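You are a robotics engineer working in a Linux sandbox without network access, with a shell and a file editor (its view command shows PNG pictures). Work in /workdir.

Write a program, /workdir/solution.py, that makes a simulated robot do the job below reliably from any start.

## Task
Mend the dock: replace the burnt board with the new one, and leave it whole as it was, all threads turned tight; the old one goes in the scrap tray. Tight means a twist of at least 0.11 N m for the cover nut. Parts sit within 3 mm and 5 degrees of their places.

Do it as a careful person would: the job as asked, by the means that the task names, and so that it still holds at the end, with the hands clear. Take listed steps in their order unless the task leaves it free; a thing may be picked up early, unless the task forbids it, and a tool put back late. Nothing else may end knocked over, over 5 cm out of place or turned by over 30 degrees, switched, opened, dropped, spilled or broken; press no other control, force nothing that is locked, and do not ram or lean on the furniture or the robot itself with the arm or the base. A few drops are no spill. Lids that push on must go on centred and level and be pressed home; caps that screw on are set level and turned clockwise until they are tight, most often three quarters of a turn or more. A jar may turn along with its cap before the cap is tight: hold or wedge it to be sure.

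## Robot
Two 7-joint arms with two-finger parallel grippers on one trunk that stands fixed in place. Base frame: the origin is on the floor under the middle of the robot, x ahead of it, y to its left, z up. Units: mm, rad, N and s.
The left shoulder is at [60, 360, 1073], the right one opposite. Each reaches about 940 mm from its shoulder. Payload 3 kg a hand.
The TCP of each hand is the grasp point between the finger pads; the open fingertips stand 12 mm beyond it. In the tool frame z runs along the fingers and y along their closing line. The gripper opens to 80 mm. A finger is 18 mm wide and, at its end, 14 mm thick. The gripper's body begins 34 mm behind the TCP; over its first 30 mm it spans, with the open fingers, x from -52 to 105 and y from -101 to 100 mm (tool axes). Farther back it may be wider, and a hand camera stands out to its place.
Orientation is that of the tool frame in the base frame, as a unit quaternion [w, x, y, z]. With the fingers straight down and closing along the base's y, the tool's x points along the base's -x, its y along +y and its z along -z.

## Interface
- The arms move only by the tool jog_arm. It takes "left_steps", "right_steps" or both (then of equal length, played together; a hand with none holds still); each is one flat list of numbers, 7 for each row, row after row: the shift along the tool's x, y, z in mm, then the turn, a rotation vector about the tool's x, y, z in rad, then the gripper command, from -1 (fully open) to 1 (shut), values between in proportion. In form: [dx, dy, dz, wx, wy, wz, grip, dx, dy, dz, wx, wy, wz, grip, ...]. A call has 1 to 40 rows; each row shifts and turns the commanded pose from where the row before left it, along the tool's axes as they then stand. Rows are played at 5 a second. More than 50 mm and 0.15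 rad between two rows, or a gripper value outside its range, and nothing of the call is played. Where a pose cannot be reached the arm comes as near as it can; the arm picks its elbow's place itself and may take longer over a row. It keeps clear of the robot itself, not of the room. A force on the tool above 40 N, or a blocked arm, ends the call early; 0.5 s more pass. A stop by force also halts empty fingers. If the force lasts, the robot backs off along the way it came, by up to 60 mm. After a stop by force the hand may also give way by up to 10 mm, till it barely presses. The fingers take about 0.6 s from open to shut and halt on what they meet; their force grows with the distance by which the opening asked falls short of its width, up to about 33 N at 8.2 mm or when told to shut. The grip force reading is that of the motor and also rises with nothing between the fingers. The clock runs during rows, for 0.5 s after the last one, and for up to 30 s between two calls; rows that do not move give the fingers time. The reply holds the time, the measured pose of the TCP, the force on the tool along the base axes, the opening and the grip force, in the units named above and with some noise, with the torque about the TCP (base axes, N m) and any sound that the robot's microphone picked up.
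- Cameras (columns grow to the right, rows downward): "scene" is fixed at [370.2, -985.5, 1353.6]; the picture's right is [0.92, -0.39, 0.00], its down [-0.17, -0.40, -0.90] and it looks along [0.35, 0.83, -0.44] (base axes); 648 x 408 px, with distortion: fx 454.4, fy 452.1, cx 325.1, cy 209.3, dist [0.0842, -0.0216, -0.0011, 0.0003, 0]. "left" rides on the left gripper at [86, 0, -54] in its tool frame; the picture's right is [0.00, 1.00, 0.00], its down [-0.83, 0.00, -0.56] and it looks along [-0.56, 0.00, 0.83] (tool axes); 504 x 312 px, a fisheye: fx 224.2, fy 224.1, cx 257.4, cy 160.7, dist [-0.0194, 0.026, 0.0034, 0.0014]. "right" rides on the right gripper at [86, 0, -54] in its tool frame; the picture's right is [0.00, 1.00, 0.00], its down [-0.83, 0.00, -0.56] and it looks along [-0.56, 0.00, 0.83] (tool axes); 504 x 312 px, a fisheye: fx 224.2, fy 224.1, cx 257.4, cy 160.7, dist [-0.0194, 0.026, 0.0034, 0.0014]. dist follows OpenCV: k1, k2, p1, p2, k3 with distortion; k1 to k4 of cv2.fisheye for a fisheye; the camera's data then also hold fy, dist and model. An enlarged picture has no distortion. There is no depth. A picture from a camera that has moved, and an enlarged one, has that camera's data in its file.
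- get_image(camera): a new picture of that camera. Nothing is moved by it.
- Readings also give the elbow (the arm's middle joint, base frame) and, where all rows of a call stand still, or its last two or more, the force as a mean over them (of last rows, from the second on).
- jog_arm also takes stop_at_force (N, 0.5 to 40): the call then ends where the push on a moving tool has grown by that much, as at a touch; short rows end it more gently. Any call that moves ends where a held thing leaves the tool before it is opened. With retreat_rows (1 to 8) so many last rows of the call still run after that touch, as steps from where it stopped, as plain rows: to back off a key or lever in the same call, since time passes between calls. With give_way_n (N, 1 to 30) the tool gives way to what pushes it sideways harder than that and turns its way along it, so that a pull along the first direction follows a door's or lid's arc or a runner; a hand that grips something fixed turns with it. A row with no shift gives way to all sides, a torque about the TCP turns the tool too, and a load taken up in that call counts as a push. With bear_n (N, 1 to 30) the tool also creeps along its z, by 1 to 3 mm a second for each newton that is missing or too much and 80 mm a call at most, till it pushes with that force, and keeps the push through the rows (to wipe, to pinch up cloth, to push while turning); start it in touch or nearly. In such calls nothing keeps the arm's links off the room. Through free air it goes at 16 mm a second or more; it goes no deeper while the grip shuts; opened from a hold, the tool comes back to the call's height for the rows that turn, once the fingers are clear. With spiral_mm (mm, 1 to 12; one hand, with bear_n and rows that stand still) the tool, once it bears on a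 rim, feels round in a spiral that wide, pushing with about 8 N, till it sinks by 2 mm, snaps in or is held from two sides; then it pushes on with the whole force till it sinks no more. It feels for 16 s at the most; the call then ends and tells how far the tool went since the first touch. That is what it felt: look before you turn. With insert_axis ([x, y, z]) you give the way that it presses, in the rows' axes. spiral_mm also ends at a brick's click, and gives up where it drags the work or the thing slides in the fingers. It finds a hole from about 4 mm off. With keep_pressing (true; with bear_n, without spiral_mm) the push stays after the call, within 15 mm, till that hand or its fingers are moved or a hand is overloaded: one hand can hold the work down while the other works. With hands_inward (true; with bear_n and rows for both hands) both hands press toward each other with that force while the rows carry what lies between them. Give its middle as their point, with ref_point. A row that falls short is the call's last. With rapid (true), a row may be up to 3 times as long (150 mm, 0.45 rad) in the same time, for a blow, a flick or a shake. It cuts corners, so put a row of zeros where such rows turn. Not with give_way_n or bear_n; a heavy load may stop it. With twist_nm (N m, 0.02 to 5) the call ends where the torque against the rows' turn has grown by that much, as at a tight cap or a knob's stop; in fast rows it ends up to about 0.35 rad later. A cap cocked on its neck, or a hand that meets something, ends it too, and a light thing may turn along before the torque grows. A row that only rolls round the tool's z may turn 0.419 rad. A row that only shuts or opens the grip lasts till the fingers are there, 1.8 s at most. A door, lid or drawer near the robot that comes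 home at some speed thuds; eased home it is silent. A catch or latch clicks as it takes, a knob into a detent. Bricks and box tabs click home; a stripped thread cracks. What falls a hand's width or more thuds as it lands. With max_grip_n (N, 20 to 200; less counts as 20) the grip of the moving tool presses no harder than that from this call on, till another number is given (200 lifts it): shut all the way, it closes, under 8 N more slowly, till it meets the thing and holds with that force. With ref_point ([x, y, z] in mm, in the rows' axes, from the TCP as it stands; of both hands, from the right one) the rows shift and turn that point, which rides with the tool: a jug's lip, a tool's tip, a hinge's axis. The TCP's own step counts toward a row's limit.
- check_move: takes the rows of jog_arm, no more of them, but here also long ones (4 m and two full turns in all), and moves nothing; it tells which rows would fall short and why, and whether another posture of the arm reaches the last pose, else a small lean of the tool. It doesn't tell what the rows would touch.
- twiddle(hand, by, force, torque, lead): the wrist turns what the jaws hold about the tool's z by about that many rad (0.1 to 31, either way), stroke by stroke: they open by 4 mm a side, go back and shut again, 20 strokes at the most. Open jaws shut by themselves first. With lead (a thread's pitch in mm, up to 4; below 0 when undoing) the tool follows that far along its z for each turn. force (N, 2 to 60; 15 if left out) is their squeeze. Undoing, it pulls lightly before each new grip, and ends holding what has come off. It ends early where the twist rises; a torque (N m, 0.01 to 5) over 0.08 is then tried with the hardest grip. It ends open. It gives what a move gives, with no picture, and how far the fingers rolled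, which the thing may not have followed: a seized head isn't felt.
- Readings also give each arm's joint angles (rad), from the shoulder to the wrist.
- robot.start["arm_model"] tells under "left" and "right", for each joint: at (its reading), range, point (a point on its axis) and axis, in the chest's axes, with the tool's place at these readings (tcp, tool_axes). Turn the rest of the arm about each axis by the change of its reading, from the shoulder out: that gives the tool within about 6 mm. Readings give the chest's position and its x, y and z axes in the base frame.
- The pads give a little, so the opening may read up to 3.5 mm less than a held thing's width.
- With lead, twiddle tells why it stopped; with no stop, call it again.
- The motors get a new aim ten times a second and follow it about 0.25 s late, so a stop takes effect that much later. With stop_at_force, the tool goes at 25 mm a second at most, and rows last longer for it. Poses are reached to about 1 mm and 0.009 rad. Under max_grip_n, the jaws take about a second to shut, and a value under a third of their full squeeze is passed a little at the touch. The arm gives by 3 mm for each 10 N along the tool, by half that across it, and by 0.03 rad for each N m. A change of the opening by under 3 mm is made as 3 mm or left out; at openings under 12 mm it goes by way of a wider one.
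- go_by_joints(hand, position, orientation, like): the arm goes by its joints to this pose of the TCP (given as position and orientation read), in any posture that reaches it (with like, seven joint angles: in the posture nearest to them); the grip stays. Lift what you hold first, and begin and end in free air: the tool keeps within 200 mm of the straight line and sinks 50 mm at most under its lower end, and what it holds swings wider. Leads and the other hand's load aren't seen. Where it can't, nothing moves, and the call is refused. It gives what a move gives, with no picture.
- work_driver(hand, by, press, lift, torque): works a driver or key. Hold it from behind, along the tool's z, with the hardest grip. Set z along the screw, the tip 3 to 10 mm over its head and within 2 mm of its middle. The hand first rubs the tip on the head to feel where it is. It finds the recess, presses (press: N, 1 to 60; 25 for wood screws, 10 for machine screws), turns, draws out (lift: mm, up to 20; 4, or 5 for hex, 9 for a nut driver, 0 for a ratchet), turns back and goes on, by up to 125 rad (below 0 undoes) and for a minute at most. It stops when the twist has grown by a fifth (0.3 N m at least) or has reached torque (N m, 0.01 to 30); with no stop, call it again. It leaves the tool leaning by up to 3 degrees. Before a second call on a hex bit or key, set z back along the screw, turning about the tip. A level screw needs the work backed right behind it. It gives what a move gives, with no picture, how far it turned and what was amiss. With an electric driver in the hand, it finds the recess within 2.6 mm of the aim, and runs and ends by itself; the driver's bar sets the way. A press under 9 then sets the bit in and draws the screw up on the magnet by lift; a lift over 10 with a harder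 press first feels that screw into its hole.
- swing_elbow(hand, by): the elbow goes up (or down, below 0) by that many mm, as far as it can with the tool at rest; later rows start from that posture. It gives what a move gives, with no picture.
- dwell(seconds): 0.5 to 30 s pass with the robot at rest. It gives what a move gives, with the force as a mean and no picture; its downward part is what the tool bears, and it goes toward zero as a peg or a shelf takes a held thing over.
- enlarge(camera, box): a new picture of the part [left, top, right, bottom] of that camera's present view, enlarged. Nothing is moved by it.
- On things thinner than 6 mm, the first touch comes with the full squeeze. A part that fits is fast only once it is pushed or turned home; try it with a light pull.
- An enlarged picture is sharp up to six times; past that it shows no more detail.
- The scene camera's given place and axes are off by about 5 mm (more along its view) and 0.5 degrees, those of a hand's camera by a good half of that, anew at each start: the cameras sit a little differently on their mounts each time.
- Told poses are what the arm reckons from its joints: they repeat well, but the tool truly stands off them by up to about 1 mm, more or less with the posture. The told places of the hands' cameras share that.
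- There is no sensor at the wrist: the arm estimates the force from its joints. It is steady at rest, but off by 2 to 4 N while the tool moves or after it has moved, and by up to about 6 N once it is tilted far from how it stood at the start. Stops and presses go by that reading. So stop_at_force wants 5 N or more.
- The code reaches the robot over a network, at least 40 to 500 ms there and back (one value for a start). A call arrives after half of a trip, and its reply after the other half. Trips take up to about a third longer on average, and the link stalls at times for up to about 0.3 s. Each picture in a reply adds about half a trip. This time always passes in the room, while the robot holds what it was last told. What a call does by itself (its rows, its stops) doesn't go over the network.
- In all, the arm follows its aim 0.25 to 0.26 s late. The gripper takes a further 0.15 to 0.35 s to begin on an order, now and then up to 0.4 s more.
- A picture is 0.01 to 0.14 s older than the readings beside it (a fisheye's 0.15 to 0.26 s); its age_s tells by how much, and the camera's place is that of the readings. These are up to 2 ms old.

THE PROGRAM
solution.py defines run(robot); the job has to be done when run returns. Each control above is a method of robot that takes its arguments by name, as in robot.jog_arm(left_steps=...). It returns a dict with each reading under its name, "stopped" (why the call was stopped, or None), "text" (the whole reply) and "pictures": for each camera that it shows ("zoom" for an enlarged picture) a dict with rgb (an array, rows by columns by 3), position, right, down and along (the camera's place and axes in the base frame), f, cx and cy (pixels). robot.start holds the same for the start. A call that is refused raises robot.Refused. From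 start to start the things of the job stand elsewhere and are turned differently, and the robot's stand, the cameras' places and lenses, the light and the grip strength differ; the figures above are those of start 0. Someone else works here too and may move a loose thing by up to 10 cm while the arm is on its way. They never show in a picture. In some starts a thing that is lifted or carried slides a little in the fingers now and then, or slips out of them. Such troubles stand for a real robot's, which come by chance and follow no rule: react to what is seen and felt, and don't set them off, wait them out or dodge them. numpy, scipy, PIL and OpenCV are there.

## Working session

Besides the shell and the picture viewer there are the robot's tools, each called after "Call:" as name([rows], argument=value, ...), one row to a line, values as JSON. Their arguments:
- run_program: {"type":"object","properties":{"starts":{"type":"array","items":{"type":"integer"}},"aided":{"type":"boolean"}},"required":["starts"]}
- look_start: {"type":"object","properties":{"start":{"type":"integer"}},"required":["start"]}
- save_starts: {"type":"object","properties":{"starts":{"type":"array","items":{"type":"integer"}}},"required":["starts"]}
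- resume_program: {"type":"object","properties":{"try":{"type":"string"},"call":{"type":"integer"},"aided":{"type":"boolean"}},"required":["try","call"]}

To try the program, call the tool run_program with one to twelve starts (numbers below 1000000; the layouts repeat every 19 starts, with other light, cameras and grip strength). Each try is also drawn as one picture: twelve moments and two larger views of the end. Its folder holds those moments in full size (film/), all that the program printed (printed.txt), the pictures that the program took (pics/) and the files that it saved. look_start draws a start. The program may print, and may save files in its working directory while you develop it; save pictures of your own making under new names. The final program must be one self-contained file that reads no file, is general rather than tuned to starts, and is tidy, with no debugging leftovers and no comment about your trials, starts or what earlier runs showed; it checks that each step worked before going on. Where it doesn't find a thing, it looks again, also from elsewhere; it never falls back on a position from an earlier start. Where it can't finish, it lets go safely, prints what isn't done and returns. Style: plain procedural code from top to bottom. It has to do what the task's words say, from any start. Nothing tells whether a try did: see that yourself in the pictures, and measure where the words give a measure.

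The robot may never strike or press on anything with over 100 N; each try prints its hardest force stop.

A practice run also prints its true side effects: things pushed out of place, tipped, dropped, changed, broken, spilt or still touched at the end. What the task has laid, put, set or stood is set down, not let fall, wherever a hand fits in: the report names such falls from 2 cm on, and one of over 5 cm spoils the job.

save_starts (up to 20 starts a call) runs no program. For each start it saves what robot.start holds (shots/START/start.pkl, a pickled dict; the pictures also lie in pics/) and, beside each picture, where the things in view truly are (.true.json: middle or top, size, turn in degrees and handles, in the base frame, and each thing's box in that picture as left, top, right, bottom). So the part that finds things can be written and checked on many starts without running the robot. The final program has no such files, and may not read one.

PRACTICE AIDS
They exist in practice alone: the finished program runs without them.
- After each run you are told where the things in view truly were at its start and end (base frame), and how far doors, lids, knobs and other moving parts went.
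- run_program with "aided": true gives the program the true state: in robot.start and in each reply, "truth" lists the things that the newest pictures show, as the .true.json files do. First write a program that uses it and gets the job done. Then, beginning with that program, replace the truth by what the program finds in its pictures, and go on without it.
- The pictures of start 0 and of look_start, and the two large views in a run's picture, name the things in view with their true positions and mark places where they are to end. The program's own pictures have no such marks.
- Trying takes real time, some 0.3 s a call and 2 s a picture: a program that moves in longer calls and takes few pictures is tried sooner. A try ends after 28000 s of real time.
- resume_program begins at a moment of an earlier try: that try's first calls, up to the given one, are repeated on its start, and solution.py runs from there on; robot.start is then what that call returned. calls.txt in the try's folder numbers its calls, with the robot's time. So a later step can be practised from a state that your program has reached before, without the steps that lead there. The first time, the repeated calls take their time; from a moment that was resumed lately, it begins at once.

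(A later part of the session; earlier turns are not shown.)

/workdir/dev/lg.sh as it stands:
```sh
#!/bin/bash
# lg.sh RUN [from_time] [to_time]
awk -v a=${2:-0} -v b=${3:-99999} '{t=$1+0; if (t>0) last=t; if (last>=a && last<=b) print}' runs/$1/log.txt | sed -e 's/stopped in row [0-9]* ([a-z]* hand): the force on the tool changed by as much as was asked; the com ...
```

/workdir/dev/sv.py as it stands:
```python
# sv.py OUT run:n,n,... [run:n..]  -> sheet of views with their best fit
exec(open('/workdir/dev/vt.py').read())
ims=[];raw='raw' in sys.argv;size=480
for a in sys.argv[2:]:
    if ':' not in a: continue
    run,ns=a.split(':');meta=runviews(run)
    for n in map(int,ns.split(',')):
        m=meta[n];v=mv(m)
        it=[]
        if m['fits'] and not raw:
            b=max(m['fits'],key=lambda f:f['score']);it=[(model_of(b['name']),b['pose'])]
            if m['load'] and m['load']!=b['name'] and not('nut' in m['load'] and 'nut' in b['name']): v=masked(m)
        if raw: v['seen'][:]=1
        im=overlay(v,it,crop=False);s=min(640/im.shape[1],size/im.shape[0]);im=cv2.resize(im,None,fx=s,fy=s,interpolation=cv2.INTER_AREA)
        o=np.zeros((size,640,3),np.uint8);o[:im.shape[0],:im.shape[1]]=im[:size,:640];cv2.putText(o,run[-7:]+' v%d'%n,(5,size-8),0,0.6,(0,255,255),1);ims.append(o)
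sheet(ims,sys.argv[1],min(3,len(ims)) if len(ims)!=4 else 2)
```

View /tmp/m/b.png

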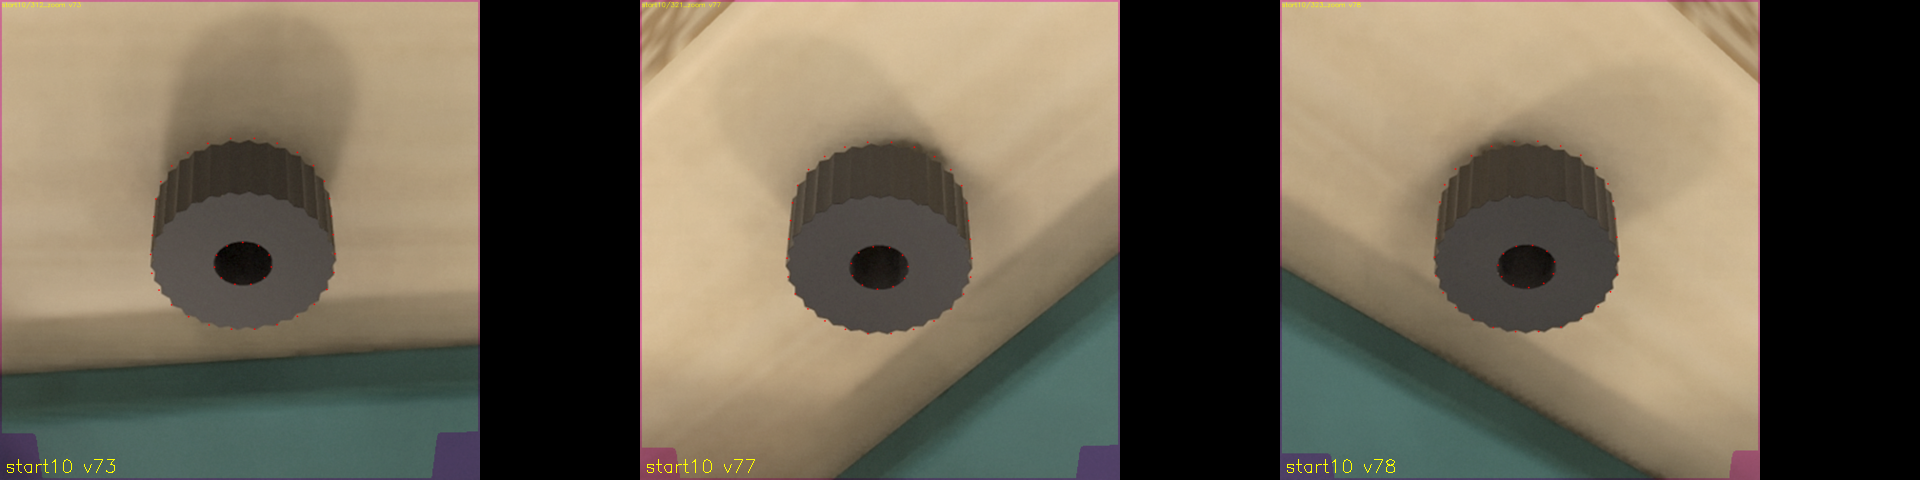

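```bash
cd /workdir; dev/lg.sh 017_start1 680 | grep -v "fit v.*s0.[0-4]" | cut -c1-150
```

```text
 680.1    fit v45 housing 653.3 142.3 858.8 y-95.1 t0.3 s0.98
 684.1    fit v46 new board 639.7 360.0 858.7 y-20.7 t0.3 s0.86
 684.1  > close_on new board {left turn0 op31 odd0.0 tilt0} [639.7 360.0 858.7 y-20.7 t0.0] c164
 692.3   lower left [636.9 361.1 876.2 y-20.7 t0.0] -> -0.07
 695.4  > fit_in_dock left new board c170
 701.6     fit v47 new board 653.8 144.2 898.9 y-94.8 t1.0 s0.86
 701.6   hold -2.1 -0.5 17.4 y-0.1 t0.6 change [-1.15  0.41  0.18 -0.33  0.55  0.12]
 701.6     fit v48 housing 653.3 142.8 858.9 y-95.1 t0.1 s0.95
 707.4   lower left [652.9 145.0 899.3 y-95.2 t0.6] -> -0.00
 707.4     fit v49 new board 653.6 143.8 877.5 y-95.2 t1.7 s0.83
 707.4   hold -2.1 -0.5 21.8 y-0.2 t2.2 change [-0.6   0.01 -4.42  0.14  1.6   0.07]
 707.4     fit v50 housing 653.2 142.8 858.8 y-95.0 t0.1 s0.78
 709.3   > push_home left new board [653.2 142.8 868.8 y-95.0 t0.0] c179
 714.7    align 4 [-0.25 -0.29 -0.1 ]
 717.5    lower left [653.0 145.0 890.6 y-95.2 t2.2] -> -0.01
 723.0    fit v51 housing 653.2 142.5 858.6 y-95.1 t0.4 s0.98
 725.2    fit v52 new board 652.8 142.1 868.6 y-94.9 t0.2 s0.89
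 725.2  SEATED new board True [ 0.34 -0.38 -0.05  0.16 -0.17  0.18]
 725.2 fit -> True
 725.2 > fit shield c190
 727.5    fit v53 housing 653.2 142.5 858.7 y-95.1 t0.4 s0.98
 732.3    fit v54 shield 557.3 418.4 850.5 y-95.6 t0.6 s0.97
 732.3  > close_on shield {left turn0 op58 odd0.0 tilt0} [557.3 418.4 850.5 y-95.6 t0.0] c194
 740.9   lower left [557.3 418.4 878.5 y-95.6 t0.0] -> 0.17
 744.5  > fit_in_dock left shield c201
 751.9     fit v55 shield 652.5 144.1 900.6 y-94.8 t0.4 s0.90
 751.9   hold 1.1 0.0 27.4 y-0.3 t0.2 change [-1.65 -0.06  0.76 -0.07 -0.19  0.32]
 751.9     fit v56 housing 653.1 142.7 858.7 y-95.1 t0.0 s0.96
 758.0   lower left [653.0 141.6 903.5 y-95.4 t0.2] -> -0.05
 758.0     fit v57 shield 653.1 142.5 875.9 y-95.2 t0.2 s0.90
 758.0   hold 1.1 -0.3 27.5 y-0.4 t0.3 change [ 0.12  0.36 -0.09 -0.02 -0.12  0.06]
 758.0     fit v58 housing 653.3 142.8 858.8 y-95.1 t0.1 s0.87
 760.0   > push_home left shield [653.3 142.8 863.6 y-95.1 t0.0] c210
 761.4    align 1 [-0.15 -0.13 -0.06]
 763.7       stop: touch  653.6 143.7 894.1 y-95.2 t0.2 51.3 F [0.2, -0.2, 1.9]
 765.1       stop: touch  653.6 143.6 894.1 y-95.1 t0.2 51.3 F [-1.0, -0.7, 2.2]
 765.1    lower left [652.8 141.7 891.1 y-95.5 t0.3] -> 3.04
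 766.7    align 1 [ 0.02  0.24 -0.46]
 769.0       stop: touch  653.5 140.8 894.0 y-95.3 t0.4 51.3 F [-0.4, -0.8, 1.5]
 770.8       stop: touch  653.4 140.9 894.0 y-95.3 t0.5 51.3 F [0.6, -1.1, 1.6]
 770.8    lower left [652.8 141.1 891.1 y-95.5 t0.3] -> 2.94
 776.5    align 4 [ 0.01 -0.77 -0.36]
 779.0       stop: touch  653.0 141.8 894.1 y-95.8 t0.6 51.3 F [0.2, -0.5, -0.5]
 780.6       stop: touch  653.5 141.4 894.1 y-95.3 t0.6 51.3 F [0.7, -0.4, 0.2]
 780.6    lower left [652.9 142.3 891.1 y-95.5 t0.3] -> 3.04
 782.2    align 1 [ 0.38  0.12 -0.36]
 784.3       stop: touch  653.8 141.3 894.1 y-95.3 t0.5 51.3 F [-0.8, -0.4, 1.7]
 786.0       stop: touch  653.5 141.6 893.9 y-95.7 t0.4 51.3 F [-0.4, -0.6, 1.8]
 786.0    lower left [653.4 141.7 891.1 y-95.5 t0.3] -> 2.84
 791.6    align 4 [0.25 0.41 0.44]
 793.8       stop: touch  652.4 141.0 896.7 y-95.3 t0.4 51.3 F [-1.3, -0.9, 1.3]
 795.4       stop: touch  652.5 142.2 896.3 y-95.5 t0.2 51.3 F [-0.5, -0.9, 1.9]
 795.4    lower left [652.2 141.8 891.1 y-95.5 t0.3] -> 5.24
 800.9    align 4 [ 0.11 -0.39 -0.16]
 805.4    lower left [653.2 141.3 891.1 y-95.5 t0.3] -> 1.94
 811.5    fit v59 housing 653.3 142.2 858.8 y-95.2 t0.3 s0.98
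 813.5    fit v60 shield 654.0 139.7 866.6 y-95.1 t5.5 s0.91
 813.5  SEATED shield False [ 2.39  0.92  3.07 -0.11 -5.48  0.02]
 813.5 fit -> False
 813.5 > fit shield c243
 813.5  SEATED shield False [ 2.39  0.92  3.07 -0.11 -5.48  0.02]
 813.5  > set_aside shield c243
 815.6     fit v61 housing 653.4 141.9 858.8 y-95.1 t0.4 s0.98
 815.6   > move_to_spot shield {left turn0 op58 odd0.0 tilt5} c245
 825.9    choose_spot shield {left turn0 op58 odd0.0 tilt5} [ -95.14   84.86   -5.14 -185.14]  None -> [593.4 411.9 850.8 y-95.1 t0.0]
 830.8      fit v64 shield 653.8 139.7 866.7 y-95.2 t5.5 s0.91
 830.8    > close_on shield {left turn0 op58 odd0.0 tilt6} [593.4 411.9 850.8 y-95.1 t0.0] c252
 839.7     lower left [654.1 142.4 894.6 y-95.2 t5.5] -> -0.45
 843.4    > set_down left [593.4 411.9 850.8 y-95.1 t0.0] c259
 855.1        stop: touch  594.4 412.6 878.2 y-95.5 t0.4 51.3 F [1.4, -0.5, 0.6]
 855.1     lower left [593.4 412.5 878.4 y-95.1 t0.0] -> -0.21
 860.3      fit v65 shield 594.1 411.5 850.6 y-95.2 t0.6 s0.99
 860.3  set_aside -> True
 860.3  SEATED shield False [-263.27  -83.18  -13.04   -0.19   -0.58   -0.03]
 860.3 fit -> False
 860.3 > fit shield c266
 865.0    fit v66 housing 653.5 142.0 858.9 y-95.1 t0.4 s0.98
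 869.6    fit v67 shield 594.4 411.4 850.4 y-95.2 t0.6 s0.99
 869.6  > close_on shield {left turn0 op58 odd0.0 tilt0} [594.4 411.4 850.4 y-95.2 t0.0] c270
 877.1   lower left [594.4 411.4 878.4 y-95.2 t0.0] -> 0.14
 880.6  > fit_in_dock left shield c276
 887.7     fit v68 shield 653.7 142.5 900.7 y-95.4 t0.5 s0.90
 887.7   hold 2.0 -0.0 27.6 y-0.1 t0.8 change [-1.55 -0.13  0.73 -0.35 -0.77  0.13]
 887.7     fit v69 housing 653.2 142.4 858.8 y-95.1 t0.0 s0.96
 893.8   lower left [653.0 140.5 903.7 y-95.2 t0.8] -> 0.11
 893.8     fit v70 shield 653.2 142.1 876.1 y-95.0 t0.2 s0.91
 893.8   hold 2.1 -0.1 27.7 y-0.1 t0.8 change [-0.13  0.04 -0.06  0.02  0.03  0.01]
 893.8     fit v71 housing 653.3 142.6 858.8 y-95.1 t0.1 s0.85
 895.8   > push_home left shield [653.3 142.6 863.6 y-95.1 t0.0] c285
 901.2    align 4 [0.29 0.29 0.12]
 904.0    lower left [653.0 140.5 891.3 y-95.3 t0.8] -> 0.42
 909.3    fit v72 housing 653.3 142.1 858.9 y-95.2 t0.4 s0.98
 911.3    fit v73 shield 653.8 142.0 863.5 y-95.4 t0.6 s0.90
 911.3  SEATED shield True [ 0.04  0.42 -0.21 -0.16 -0.53 -0.22]
 911.3 fit -> True
 911.3 > fit cover c296
 913.5    fit v74 housing 653.3 142.2 859.0 y-95.2 t0.3 s0.98
 918.6    fit v75 cover 719.2 465.5 850.0 y-94.7 t0.3 s0.98
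 918.6  > close_on cover {left turn0 op70 odd0.0 tilt0} [719.2 465.5 850.0 y-94.7 t0.0] c300
 927.9   lower left [719.2 465.5 869.0 y-94.7 t0.0] -> -0.09
 932.4  > fit_in_dock left cover c307
 940.5     fit v76 cover 652.5 125.2 917.8 y-95.4 t0.4 s0.94
 940.5   hold 0.5 -0.2 18.6 y0.2 t0.1 change [-0.5   0.29  0.19  0.11 -0.02 -0.17]
 940.5     fit v77 housing 653.5 142.4 858.6 y-95.1 t0.1 s0.87
 942.9   > push_home left cover [653.5 142.4 893.6 y-95.1 t0.0] c311
 948.6    align 4 [0.53 0.34 0.37]
 952.2    lower left [653.2 142.0 912.2 y-94.9 t0.1] -> -0.53
 957.3    fit v78 cover 653.6 142.1 893.3 y-95.0 t0.4 s0.97
 957.3  SEATED cover True [ 0.31  0.1  -0.34 -0.28 -0.29  0.09]
 957.3 fit -> True
 957.3 > screw_on left nut c320
 959.2    fit v79 cover 653.6 142.1 893.2 y-95.0 t0.4 s0.97
 966.5    fit v80+81 stud 658.6 197.9 897.3 y-95.1 t0.0 s0.84
 975.0    fit v82+83 left nut 569.3 141.6 858.8 y-0.0 t0.0 s0.89
 975.0  > close_on left nut {left turn0 op30 odd0.0 tilt0} [569.3 141.6 858.8 y-0.0 t0.0] c330
 984.4   lower left [569.3 141.6 872.3 y-0.0 t0.0] -> 0.08
 991.5    fit v84 left nut 667.7 198.3 912.1 y-0.1 t0.5 s0.72
 991.5  hold -0.0 -0.1 12.9 y0.0 t0.0 change [ 0.02  0.12  0.66 -0.02  0.01 -0.  ]
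 991.5    fit v85 stud 657.8 197.9 897.3 y-95.1 t0.0 s0.82
 991.5  > push_home left left nut [657.8 197.9 902.3 y-0.0 t0.0] c340
 997.9   align 4 [-0.34 -0.36  0.51]
1000.2   lower left [657.7 197.8 915.2 y-0.0 t0.0] -> 0.41
1062.3  twiddle 31 None 19.373 657.4 197.3 913.2 y149.7 t0.2 27.2
1121.9  twiddle 31 None 16.232 656.8 197.4 911.2 y119.1 t0.3 26.2
1146.8  twiddle 31 the twist at the wrist rose to the torque asked for 2.601 656.8 197.9 911.3 y-168.6 t0.3 26.2
1153.4    fit v86 cover 652.2 142.9 893.3 y-94.3 t0.4 s0.96
1160.0    fit v87+88 left nut 656.9 198.4 897.5 y-94.4 t0.1 s0.91
1160.0 screw_on -> True
1160.0 > screw_on right nut c356
1164.3    fit v89 cover 652.2 143.0 893.6 y-94.3 t0.4 s0.97
1171.3    fit v90+91 stud 648.0 87.0 897.3 y-94.4 t0.0 s0.91
1179.7  > search left right nut [568.76 200.83 858.81] c366
1185.5   identify v95 right nut [658.76 196.83 894.92] [855.92 870.92 894.92] -> (0.72, left nut#1, [678.9 199.2 884.6 y0.5 t13.8])
1185.5   identify v96 right nut [690.76 196.83 870.92] [855.92 870.92 894.92] -> (0.87, left nut, [667.2 198.7 890.9 y0.0 t1.1])
1197.8   identify v97+98 right nut [667.21 198.74 890.88] [850.92 858.92 866.92 874.92 885.92 897.92] -> (0.30, left nut, [697.2 198.0 856.6 y4.5 t31.
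1207.7   identify v99+100 right nut [678.89 199.2  884.6 ] [850.92 858.92 866.92 874.92 885.92 897.92] -> (0.33, left nut, [696.8 196.5 853.8 y5.5 t38
1214.7   identify v102 right nut [666.76 178.83 870.92] [855.92 870.92 894.92] -> (0.00, left nut, None)
1214.7   identify v103 right nut [582.76 270.83 855.92] [855.92 870.92 894.92] -> (0.95, left nut#1, [583.6 262.9 849.4 y-0.8 t20.6])
1214.7   identify v104 right nut [614.76 216.83 870.92] [855.92 870.92 894.92] -> (0.41, left nut#2, [622.5 214.6 863.6 y-80.0 t36.7])
1214.7   identify v105 right nut [678.76 224.83 894.92] [855.92 870.92 894.92] -> (0.30, left nut, [697.7 208.0 860.1 y1.7 t38.5])
1214.7   identify v106 right nut [698.76 200.83 855.92] [855.92 870.92 894.92] -> (0.52, left nut#2, [667.7 186.3 874.6 y-96.3 t33.2])
1228.5   identify v107+108 right nut [583.6  262.89 849.41] [850.92 858.92 866.92 874.92 885.92 897.92] -> (0.89, left nut, [582.6 271.1 858.5 y-0.0 t
1239.7    fit v109+110 left nut 582.3 271.1 858.9 y0.0 t0.1 s0.86
1239.7  > close_on right nut {left turn0 op30 odd1.0 tilt6} [582.3 271.1 858.9 y0.0 t0.0] c394
1249.3   lower left [582.3 271.7 874.3 y0.0 t6.0] -> -0.54
1257.7    fit v111 left nut 655.4 87.0 920.0 y0.1 t0.3 s0.81
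1257.7  hold -0.0 -0.1 14.3 y0.0 t0.0 change [ 0.02  0.09  0.64 -0.01  0.01  0.  ]
1257.7    fit v112 stud 647.9 86.9 897.3 y-94.4 t0.0 s0.90
1257.7  > push_home left right nut [647.9 86.9 902.3 y0.0 t0.0] c404
1259.9   align 1 [-0.13 -0.18  0.17]
1262.3   lower left [647.9 86.8 916.5 y0.0 t0.0] -> 1.07
1324.8  twiddle 31 None 19.897 646.7 86.1 915.4 y119.7 t0.7 27.2
1384.2  twiddle 31 None 15.708 645.9 86.0 914.7 y119.3 t0.7 26.9
1408.6  twiddle 31 the twist at the wrist rose to the torque asked for 2.601 645.3 85.2 914.3 y-174.0 t0.5 25.8
1415.4    fit v113 cover 651.0 141.6 893.3 y-95.4 t0.3 s0.94
1422.0    fit v114+115 left nut 645.8 85.5 897.6 y-95.4 t0.1 s0.90
1422.0 screw_on -> True
The dock is mended.
1422.0 > park left c417
```

```bash
cd /workdir; for r in 017_start3 017_start10 014_start1 014_start3 014_start10; do echo == $r; awk '/> fit new board/{p=1} /> screw_on/{p=0} p' runs/$r/log.txt | grep -E "hold|housing|SEATED|lower|push_home|Setback|fit v.* (shield|new board|cover)" | grep -v "s0.[0-4]" | cut -c1-130; done | head -150
```

```text
== 017_start3
 693.3    fit v45 housing 744.5 137.5 859.8 y-85.4 t0.4 s0.96
 698.1    fit v46 new board 788.1 355.3 859.8 y14.3 t0.3 s0.92
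 706.7   lower left [785.2 354.5 877.3 y14.3 t0.0] -> 0.11
 716.2     fit v47 new board 745.0 137.5 894.5 y-85.3 t3.5 s0.93
 716.2   hold -4.4 0.1 23.1 y0.2 t3.6 change [-0.42 -0.13 -5.41  0.04  3.65 -0.23]
 716.2     fit v48 housing 744.5 137.9 859.8 y-85.4 t0.1 s0.89
 722.2   lower left [744.3 142.3 905.9 y-85.2 t3.6] -> 0.45
 722.2     fit v49 new board 744.9 137.9 882.6 y-85.4 t0.3 s0.87
 722.2   hold -4.6 0.3 23.6 y0.2 t3.7 change [ 0.17 -0.2  -0.56 -0.04  0.1   0.07]
Setback: the new board has slid too far in the fingers.
 733.5  lower left [783.6 354.5 883.4 y14.5 t3.7] -> -0.12
 741.1    fit v50 housing 744.4 137.5 859.8 y-85.4 t0.4 s0.98
 745.9    fit v51 new board 787.3 355.0 859.5 y14.7 t0.3 s0.94
 754.5   lower left [784.4 354.2 877.0 y14.7 t0.0] -> 0.20
 763.9     fit v52 new board 744.5 137.7 900.8 y-85.3 t0.2 s0.94
 763.9   hold -3.6 0.0 17.2 y0.1 t0.2 change [ 0.36 -0.02  0.58 -0.05  0.22 -0.06]
 763.9     fit v53 housing 744.5 137.9 859.7 y-85.5 t0.1 s0.89
 770.2   lower left [744.2 141.5 899.9 y-85.4 t0.2] -> 0.15
 770.2     fit v54 new board 745.0 138.2 882.7 y-85.6 t0.1 s0.82
 770.2   hold -3.9 0.1 17.4 y0.1 t0.4 change [ 0.17 -0.14 -0.23  0.02  0.19 -0.03]
 770.2     fit v55 housing 744.4 137.9 859.6 y-85.4 t0.1 s0.70
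 772.5   > push_home left new board [744.4 137.9 869.6 y-85.4 t0.0] c206
 776.8    lower left [744.3 141.8 887.0 y-85.3 t0.4] -> -0.02
 782.0    fit v56 housing 744.7 137.4 859.5 y-85.4 t0.3 s0.97
 784.4    fit v57 new board 744.6 137.9 869.6 y-85.1 t0.4 s0.88
 784.4  SEATED new board True [-0.5  -0.05  0.05  0.18 -0.37  0.31]
 786.9    fit v58 housing 744.6 137.4 859.5 y-85.4 t0.4 s0.96
 792.2    fit v59 shield 800.0 436.9 851.2 y-85.2 t0.8 s0.99
 801.5   lower left [800.0 436.9 879.2 y-85.2 t0.0] -> -0.14
 812.8     fit v60 shield 744.5 138.2 901.2 y-85.7 t0.5 s0.93
 812.8   hold 1.1 0.5 27.3 y0.3 t0.6 change [-0.99 -0.42  0.46  0.22 -0.56 -0.33]
 812.8     fit v61 housing 744.4 137.9 859.5 y-85.4 t0.0 s0.95
 819.5   lower left [745.0 136.9 904.0 y-85.1 t0.6] -> -0.15
 819.5     fit v62 shield 744.4 137.9 876.7 y-85.4 t0.3 s0.90
 819.5   hold 1.2 0.3 27.2 y0.3 t0.6 change [-0.17  0.2   0.07 -0.07  0.01  0.01]
 819.5     fit v63 housing 744.4 137.9 859.5 y-85.4 t0.1 s0.76
 821.8   > push_home left shield [744.4 137.9 864.3 y-85.4 t0.0] c234
 826.0    lower left [744.8 136.7 891.5 y-85.1 t0.6] -> 0.58
 831.4    fit v64 housing 744.5 137.4 859.7 y-85.4 t0.4 s0.98
 833.6    fit v65 shield 745.0 137.0 864.7 y-85.4 t0.6 s0.87
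 833.6  SEATED shield True [ 0.46  0.48  0.22  0.12 -0.59 -0.04]
 836.0    fit v66 housing 744.6 137.5 859.9 y-85.4 t0.4 s0.98
 841.2    fit v67 cover 683.6 448.4 851.0 y-85.0 t0.3 s0.98
 850.8   lower left [683.6 448.4 870.0 y-85.0 t0.0] -> 0.39
 863.1     fit v68 cover 745.4 118.9 906.1 y-85.7 t0.4 s0.91
 863.1   hold -0.4 0.2 30.8 y0.2 t0.4 change [  0.17  -0.27 -11.44  -0.15  -0.35  -0.19]
Setback: the cover has slid too far in the fingers.
 876.4  lower left [683.7 448.8 881.8 y-84.8 t0.4] -> -0.44
 884.3    fit v69 housing 744.5 137.4 859.8 y-85.4 t0.3 s0.97
 889.5    fit v70 cover 683.9 447.7 850.9 y-84.9 t0.3 s0.96
 898.6   lower left [683.9 447.7 869.9 y-84.9 t0.0] -> -0.14
 910.9     fit v71 cover 748.0 119.2 917.8 y-84.9 t0.3 s0.93
 910.9   hold 0.8 0.3 18.5 y-0.2 t0.3 change [-0.28 -0.37  0.37 -0.07 -0.32  0.17]
 910.9     fit v72 housing 744.8 137.8 859.5 y-85.4 t0.1 s0.86
 913.6   > push_home left cover [744.8 137.8 894.5 y-85.4 t0.0] c274
 923.3    lower left [745.2 137.0 913.0 y-85.5 t0.3] -> -0.30
 928.2    fit v73 cover 745.0 137.8 894.4 y-85.6 t0.6 s0.98
 928.2  SEATED cover True [-0.02  0.22 -0.11  0.18 -0.61 -0.25]
== 017_start10
 680.4    fit v45 housing 628.2 69.5 858.9 y-88.5 t0.4 s0.97
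 695.9    fit v48 new board 664.4 185.9 863.3 y13.1 t7.6 s0.96
 706.2   lower left [663.8 185.4 881.0 y13.1 t7.6] -> 0.38
 714.7     fit v49 new board 628.1 70.4 900.9 y-87.9 t0.6 s0.91
 714.7   hold -3.3 -0.5 17.6 y-0.4 t1.1 change [-0.03  0.23  0.2  -0.83  0.68  0.4 ]
 714.7     fit v50 housing 628.0 70.0 858.9 y-88.5 t0.1 s0.94
 720.8   lower left [627.4 73.2 899.5 y-88.9 t1.1] -> -0.04
 720.8     fit v51 new board 627.6 69.7 881.9 y-88.3 t0.4 s0.84
 720.8   hold -3.4 -0.5 17.6 y-0.5 t1.4 change [ 0.05 -0.04  0.05 -0.17  0.29  0.06]
 720.8     fit v52 housing 627.9 70.1 858.8 y-88.5 t0.1 s0.72
 722.8   > push_home left new board [627.9 70.1 868.8 y-88.5 t0.0] c184
 731.3    lower left [627.3 73.5 886.3 y-89.0 t1.4] -> -0.11
 736.2    fit v53 housing 628.1 69.5 859.2 y-88.5 t0.3 s0.97
 738.5    fit v54 new board 628.3 69.2 868.6 y-88.7 t0.2 s0.87
 738.5  SEATED new board True [ 0.29  0.24 -0.59  0.18 -0.16 -0.2 ]
 740.9    fit v55 housing 627.9 69.4 859.1 y-88.5 t0.4 s0.96
 746.1    fit v56 shield 730.2 351.0 850.7 y-88.6 t0.7 s0.97
 755.3   lower left [730.2 351.0 878.7 y-88.6 t0.0] -> -0.19
 766.7     fit v57 shield 628.9 68.2 901.2 y-88.6 t0.4 s0.91
 766.7   hold 1.4 0.0 27.4 y0.1 t0.2 change [-0.76  0.08  0.34  0.18 -0.13 -0.07]
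 766.7     fit v58 housing 627.9 69.8 858.8 y-88.5 t0.1 s0.91
 773.1   lower left [627.9 68.4 903.4 y-88.4 t0.2] -> -0.33
 773.1     fit v59 shield 628.0 69.5 876.0 y-88.6 t0.4 s0.90
 773.1   hold 1.4 -0.2 27.1 y0.0 t0.3 change [ 0.08  0.18  0.3  -0.03 -0.09  0.06]
 773.1     fit v60 housing 627.8 69.9 858.8 y-88.5 t0.1 s0.78
 775.3   > push_home left shield [627.8 69.9 863.6 y-88.5 t0.0] c215
 780.2    lower left [627.7 68.5 890.7 y-88.4 t0.3] -> 5.79
 789.4    lower left [627.7 67.9 890.7 y-88.4 t0.3] -> 6.39
 797.9    lower left [627.6 69.1 890.7 y-88.4 t0.3] -> 0.49
 803.4    fit v61 housing 627.9 69.4 858.7 y-88.5 t0.3 s0.97
 805.5    fit v62 shield 628.6 69.6 863.6 y-88.5 t0.5 s0.93
 805.5  SEATED shield True [-0.13  0.62  0.01 -0.05 -0.5   0.02]
 807.8    fit v63 housing 628.0 69.6 859.0 y-88.6 t0.4 s0.97
 812.8    fit v64 cover 629.4 349.7 854.5 y-88.5 t3.6 s0.95
 822.1   lower left [629.3 350.9 873.5 y-88.5 t3.6] -> -0.37
 833.6     fit v65 cover 629.1 51.5 908.7 y-88.6 t0.2 s0.88
 833.6   hold 0.5 -0.5 26.6 y-0.3 t0.1 change [-0.07  0.47 -8.11 -0.09 -0.06  0.28]
 833.6     fit v66 housing 627.9 69.7 858.8 y-88.5 t0.0 s0.78
 836.2   > push_home left cover [627.9 69.7 893.8 y-88.5 t0.0] c250
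 841.0    lower left [627.4 69.2 920.4 y-88.8 t0.1] -> -0.27
 845.9    fit v67 cover 627.8 69.9 893.1 y-88.5 t0.3 s0.96
 845.9  SEATED cover True [-0.23 -0.15 -0.7   0.1  -0.33  0.04]
== 014_start1
== 014_start3
 638.1    fit v43 housing 743.60 137.40 859.30 y-84.95 t0.37 s0.97
 642.5     fit v44 new board 787.69 355.19 859.13 y14.18 t0.29 s0.92
 649.1   lower left [784.71 354.40 876.61 y14.18 t0.00] -> -0.31
 656.8     fit v45 new board 742.75 136.56 879.37 y-86.16 t0.41 s0.80
 656.8   hold -3.57 0.03 17.40 y1.10 t0.38 change [ 0.98 -0.02 -0.05  0.23  0.58 -1.1 ]
 656.8     fit v46 housing 745.10 139.08 860.76 y-85.13 t0.39 s0.63
 656.8     fit v46 housing 745.10 139.08 860.76 y94.87 t0.39 s0.63
 660.3   lower left [744.98 142.55 901.17 y-84.03 t0.57] -> -0.27
 660.3     fit v47 new board 744.77 139.47 880.84 y-84.47 t2.07 s0.85
 660.3   hold -3.90 0.24 19.94 y0.38 t2.04 change [-0.27 -0.26 -2.65 -0.24  1.74  0.71]
 660.3     fit v48 housing 744.84 139.09 860.86 y-85.24 t0.71 s0.65
 660.3     fit v48 housing 743.53 138.03 859.38 y94.92 t0.44 s0.71
 660.3     fit v48 housing 760.81 159.32 857.87 y4.80 t0.64 s0.68
 662.5   > push_home left new board [743.58 138.09 869.38 y-85.08 t0.44]
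 671.2    lower left [743.58 142.11 889.30 y-84.70 t2.37] -> 0.20
 676.0    fit v49 housing 743.81 137.71 859.46 y-84.98 t0.40 s0.96
 678.0    fit v50 new board 743.85 137.55 869.39 y-84.89 t0.36 s0.88
 678.0  SEATED new board True [ 0.23  0.05 -0.07  0.06  0.07  0.09]
 680.0    fit v51 housing 743.79 137.68 859.38 y-84.95 t0.33 s0.96
 686.0     fit v52 shield 822.16 443.70 850.62 y-85.31 t0.56 s0.97
 693.0   lower left [822.14 443.98 878.62 y-85.31 t0.00] -> 0.08
 701.1     fit v53 shield 742.68 138.98 897.72 y-85.29 t0.29 s0.92
 701.1   hold 1.22 -0.01 27.18 y0.07 t0.29 change [-0.89 -0.03  0.8  -0.09  0.12 -0.07]
 701.1     fit v54 housing 743.68 137.93 859.25 y-85.02 t0.28 s0.92
 707.0   lower left [743.82 136.86 903.74 y-84.95 t0.02] -> 0.36
 707.0     fit v55 shield 743.60 137.88 877.23 y-85.27 t0.28 s0.91
 707.0   hold 0.78 0.73 26.87 y0.22 t0.34 change [ 0.44 -0.79  0.31 -0.12  0.   -0.15]
 707.0     fit v56 housing 743.43 137.82 859.64 y-84.97 t0.45 s0.74
 709.5   > push_home left shield [743.43 137.86 864.44 y-84.97 t0.45]
 718.3    lower left [744.24 137.36 891.32 y-84.76 t0.22] -> 0.28
 723.3    fit v57 housing 743.92 137.65 859.44 y-84.94 t0.32 s0.95
 725.1    fit v58 shield 743.77 137.40 864.39 y-84.84 t0.57 s0.92
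 725.1  SEATED shield True [ 0.26 -0.17  0.15  0.06 -0.24  0.1 ]
 727.6    fit v59 housing 743.59 137.53 859.42 y-84.94 t0.33 s0.97
 733.9     fit v60 cover 696.04 460.74 850.12 y-85.03 t0.59 s0.96
 741.0   lower left [696.04 460.94 869.12 y-85.03 t0.00] -> 0.28
 751.5     fit v61 cover 747.07 93.36 919.75 y-84.64 t0.14 s0.90
 751.5   hold 0.37 0.60 18.45 y0.07 t0.03 change [-0.55 -0.6   0.93  0.02  0.32 -0.07]
 751.5     fit v62 housing 743.74 137.53 859.20 y-84.99 t0.38 s0.53
 751.5     fit v62 housing 741.98 157.54 859.09 y95.02 t0.36 s0.52
 753.7   > push_home left cover [743.60 137.71 894.20 y-84.99 t0.38]
 763.7    lower left [744.17 137.49 912.66 y-84.91 t0.35] -> 0.04
 767.8    fit v63 cover 744.18 137.54 893.78 y-84.73 t0.62 s0.96
 767.8  SEATED cover True [ 0.22  0.55 -0.42 -0.05 -0.28  0.25]
== 014_start10
 637.0    fit v43 housing 627.26 67.08 859.06 y-87.89 t0.35 s0.96
```

```bash
cd /workdir; ls shots | head -3; ls shots/1 shots/1/pics; head -c 900 shots/1/pics/000_left.true.json 2>/dev/null || head -c 900 $(ls shots/1/pics/*.true.json | head -1); export OMP_NUM_THREADS=1; python3 dev/sv.py /tmp/m/a.png 017_start1:54,55,57,58 017_start10:59,60
```

```text
0
1
10
shots/1:
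pics
start.pkl

shots/1/pics:
000_left.json
000_left.png
000_left.true.json
000_right.json
000_right.png
000_right.true.json
000_scene.json
000_scene.png
000_scene.true.json
{"time_s": 0.0, "things": [{"name": "dock housing", "centre": [653.0, 141.0, 881.0], "size": [140.0, 100.0, 47.0], "yaw": -95.0, "tilt": 0, "foot_top_z": [858.0, 905.0], "box": [111, 176, 187, 229]}, {"name": "new board", "centre": [640.0, 360.0, 866.0], "size": [60.0, 42.0, 16.0], "yaw": -21.0, "tilt": 0, "foot_top_z": [858.0, 874.0], "box": [242, 181, 274, 209]}, {"name": "dock cover", "centre": [653.0, 141.0, 904.0], "size": [140.0, 100.0, 22.0], "yaw": -95.0, "tilt": 0, "foot_top_z": [893.0, 915.0], "box": [110, 186, 184, 231]}, {"name": "cover nut", "centre": [658.0, 197.0, 902.0], "size": [18.0, 18.0, 11.0], "yaw": -95.0, "tilt": 0, "foot_top_z": [897.0, 908.0], "box": [166, 212, 176, 222]}, {"name": "cover nut", "centre": [648.0, 85.0, 902.0], "size": [18.0, 18.0, 11.0], "yaw": -95.0, "tilt": 0, "foot_top_z": [897.0, 908.0], "box": [117, 205, 127, 214]}, {"name": "scrap tray", "to
```

View /tmp/m/a.png

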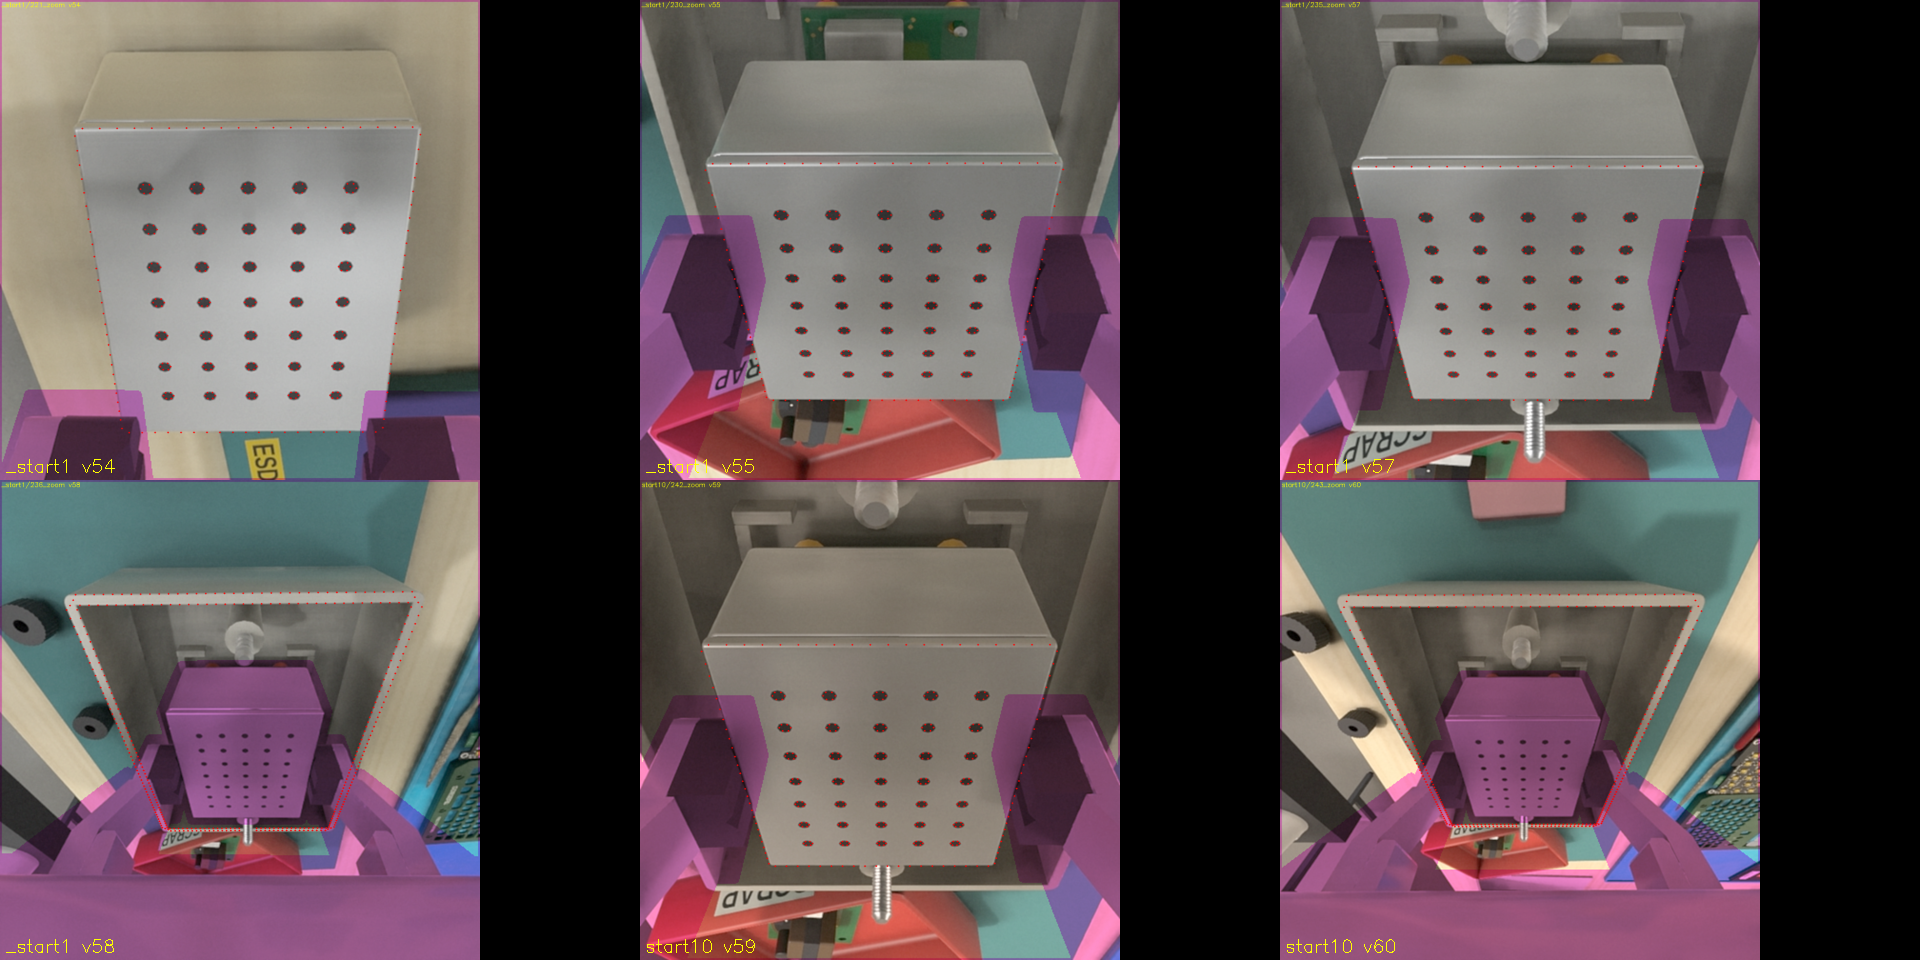

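```bash
cd /workdir; grep -rhoE "shield can[^}]{0,200}" runs/*/printed.txt runs/*/pics/*.true.json runs/*/*.txt 2>/dev/null | grep size | sort | uniq -c | sort -rn | head -5; grep -rl "shield can" runs | head
```

```text
      8 shield can', 'centre': [652.0, 141.0, 876.0], 'size': [70.0, 52.0, 27.0], 'yaw': -96.0, 'tilt': 0, 'foot_top_z': [863.0, 889.0]
      2 shield can', 'centre': [739.0, 481.0, 863.0], 'size': [70.0, 52.0, 27.0], 'yaw': -95.0, 'tilt': 0, 'foot_top_z': [850.0, 876.0]
      2 shield can', 'centre': [653.0, 141.0, 944.0], 'size': [70.0, 52.0, 27.0], 'yaw': -96.0, 'tilt': 0, 'foot_top_z': [930.0, 958.0]
      2 shield can', 'centre': [653.0, 141.0, 876.0], 'size': [70.0, 52.0, 27.0], 'yaw': -95.0, 'tilt': 0, 'foot_top_z': [863.0, 889.0]
      2 shield can', 'centre': [652.0, 141.0, 876.0], 'size': [70.0, 52.0, 27.0], 'yaw': -96.0, 'tilt': 0, 'foot_top_z': [863.0, 890.0]
runs/007_start1/printed.txt
runs/008_start1/printed.txt
runs/010_start1/printed.txt
```

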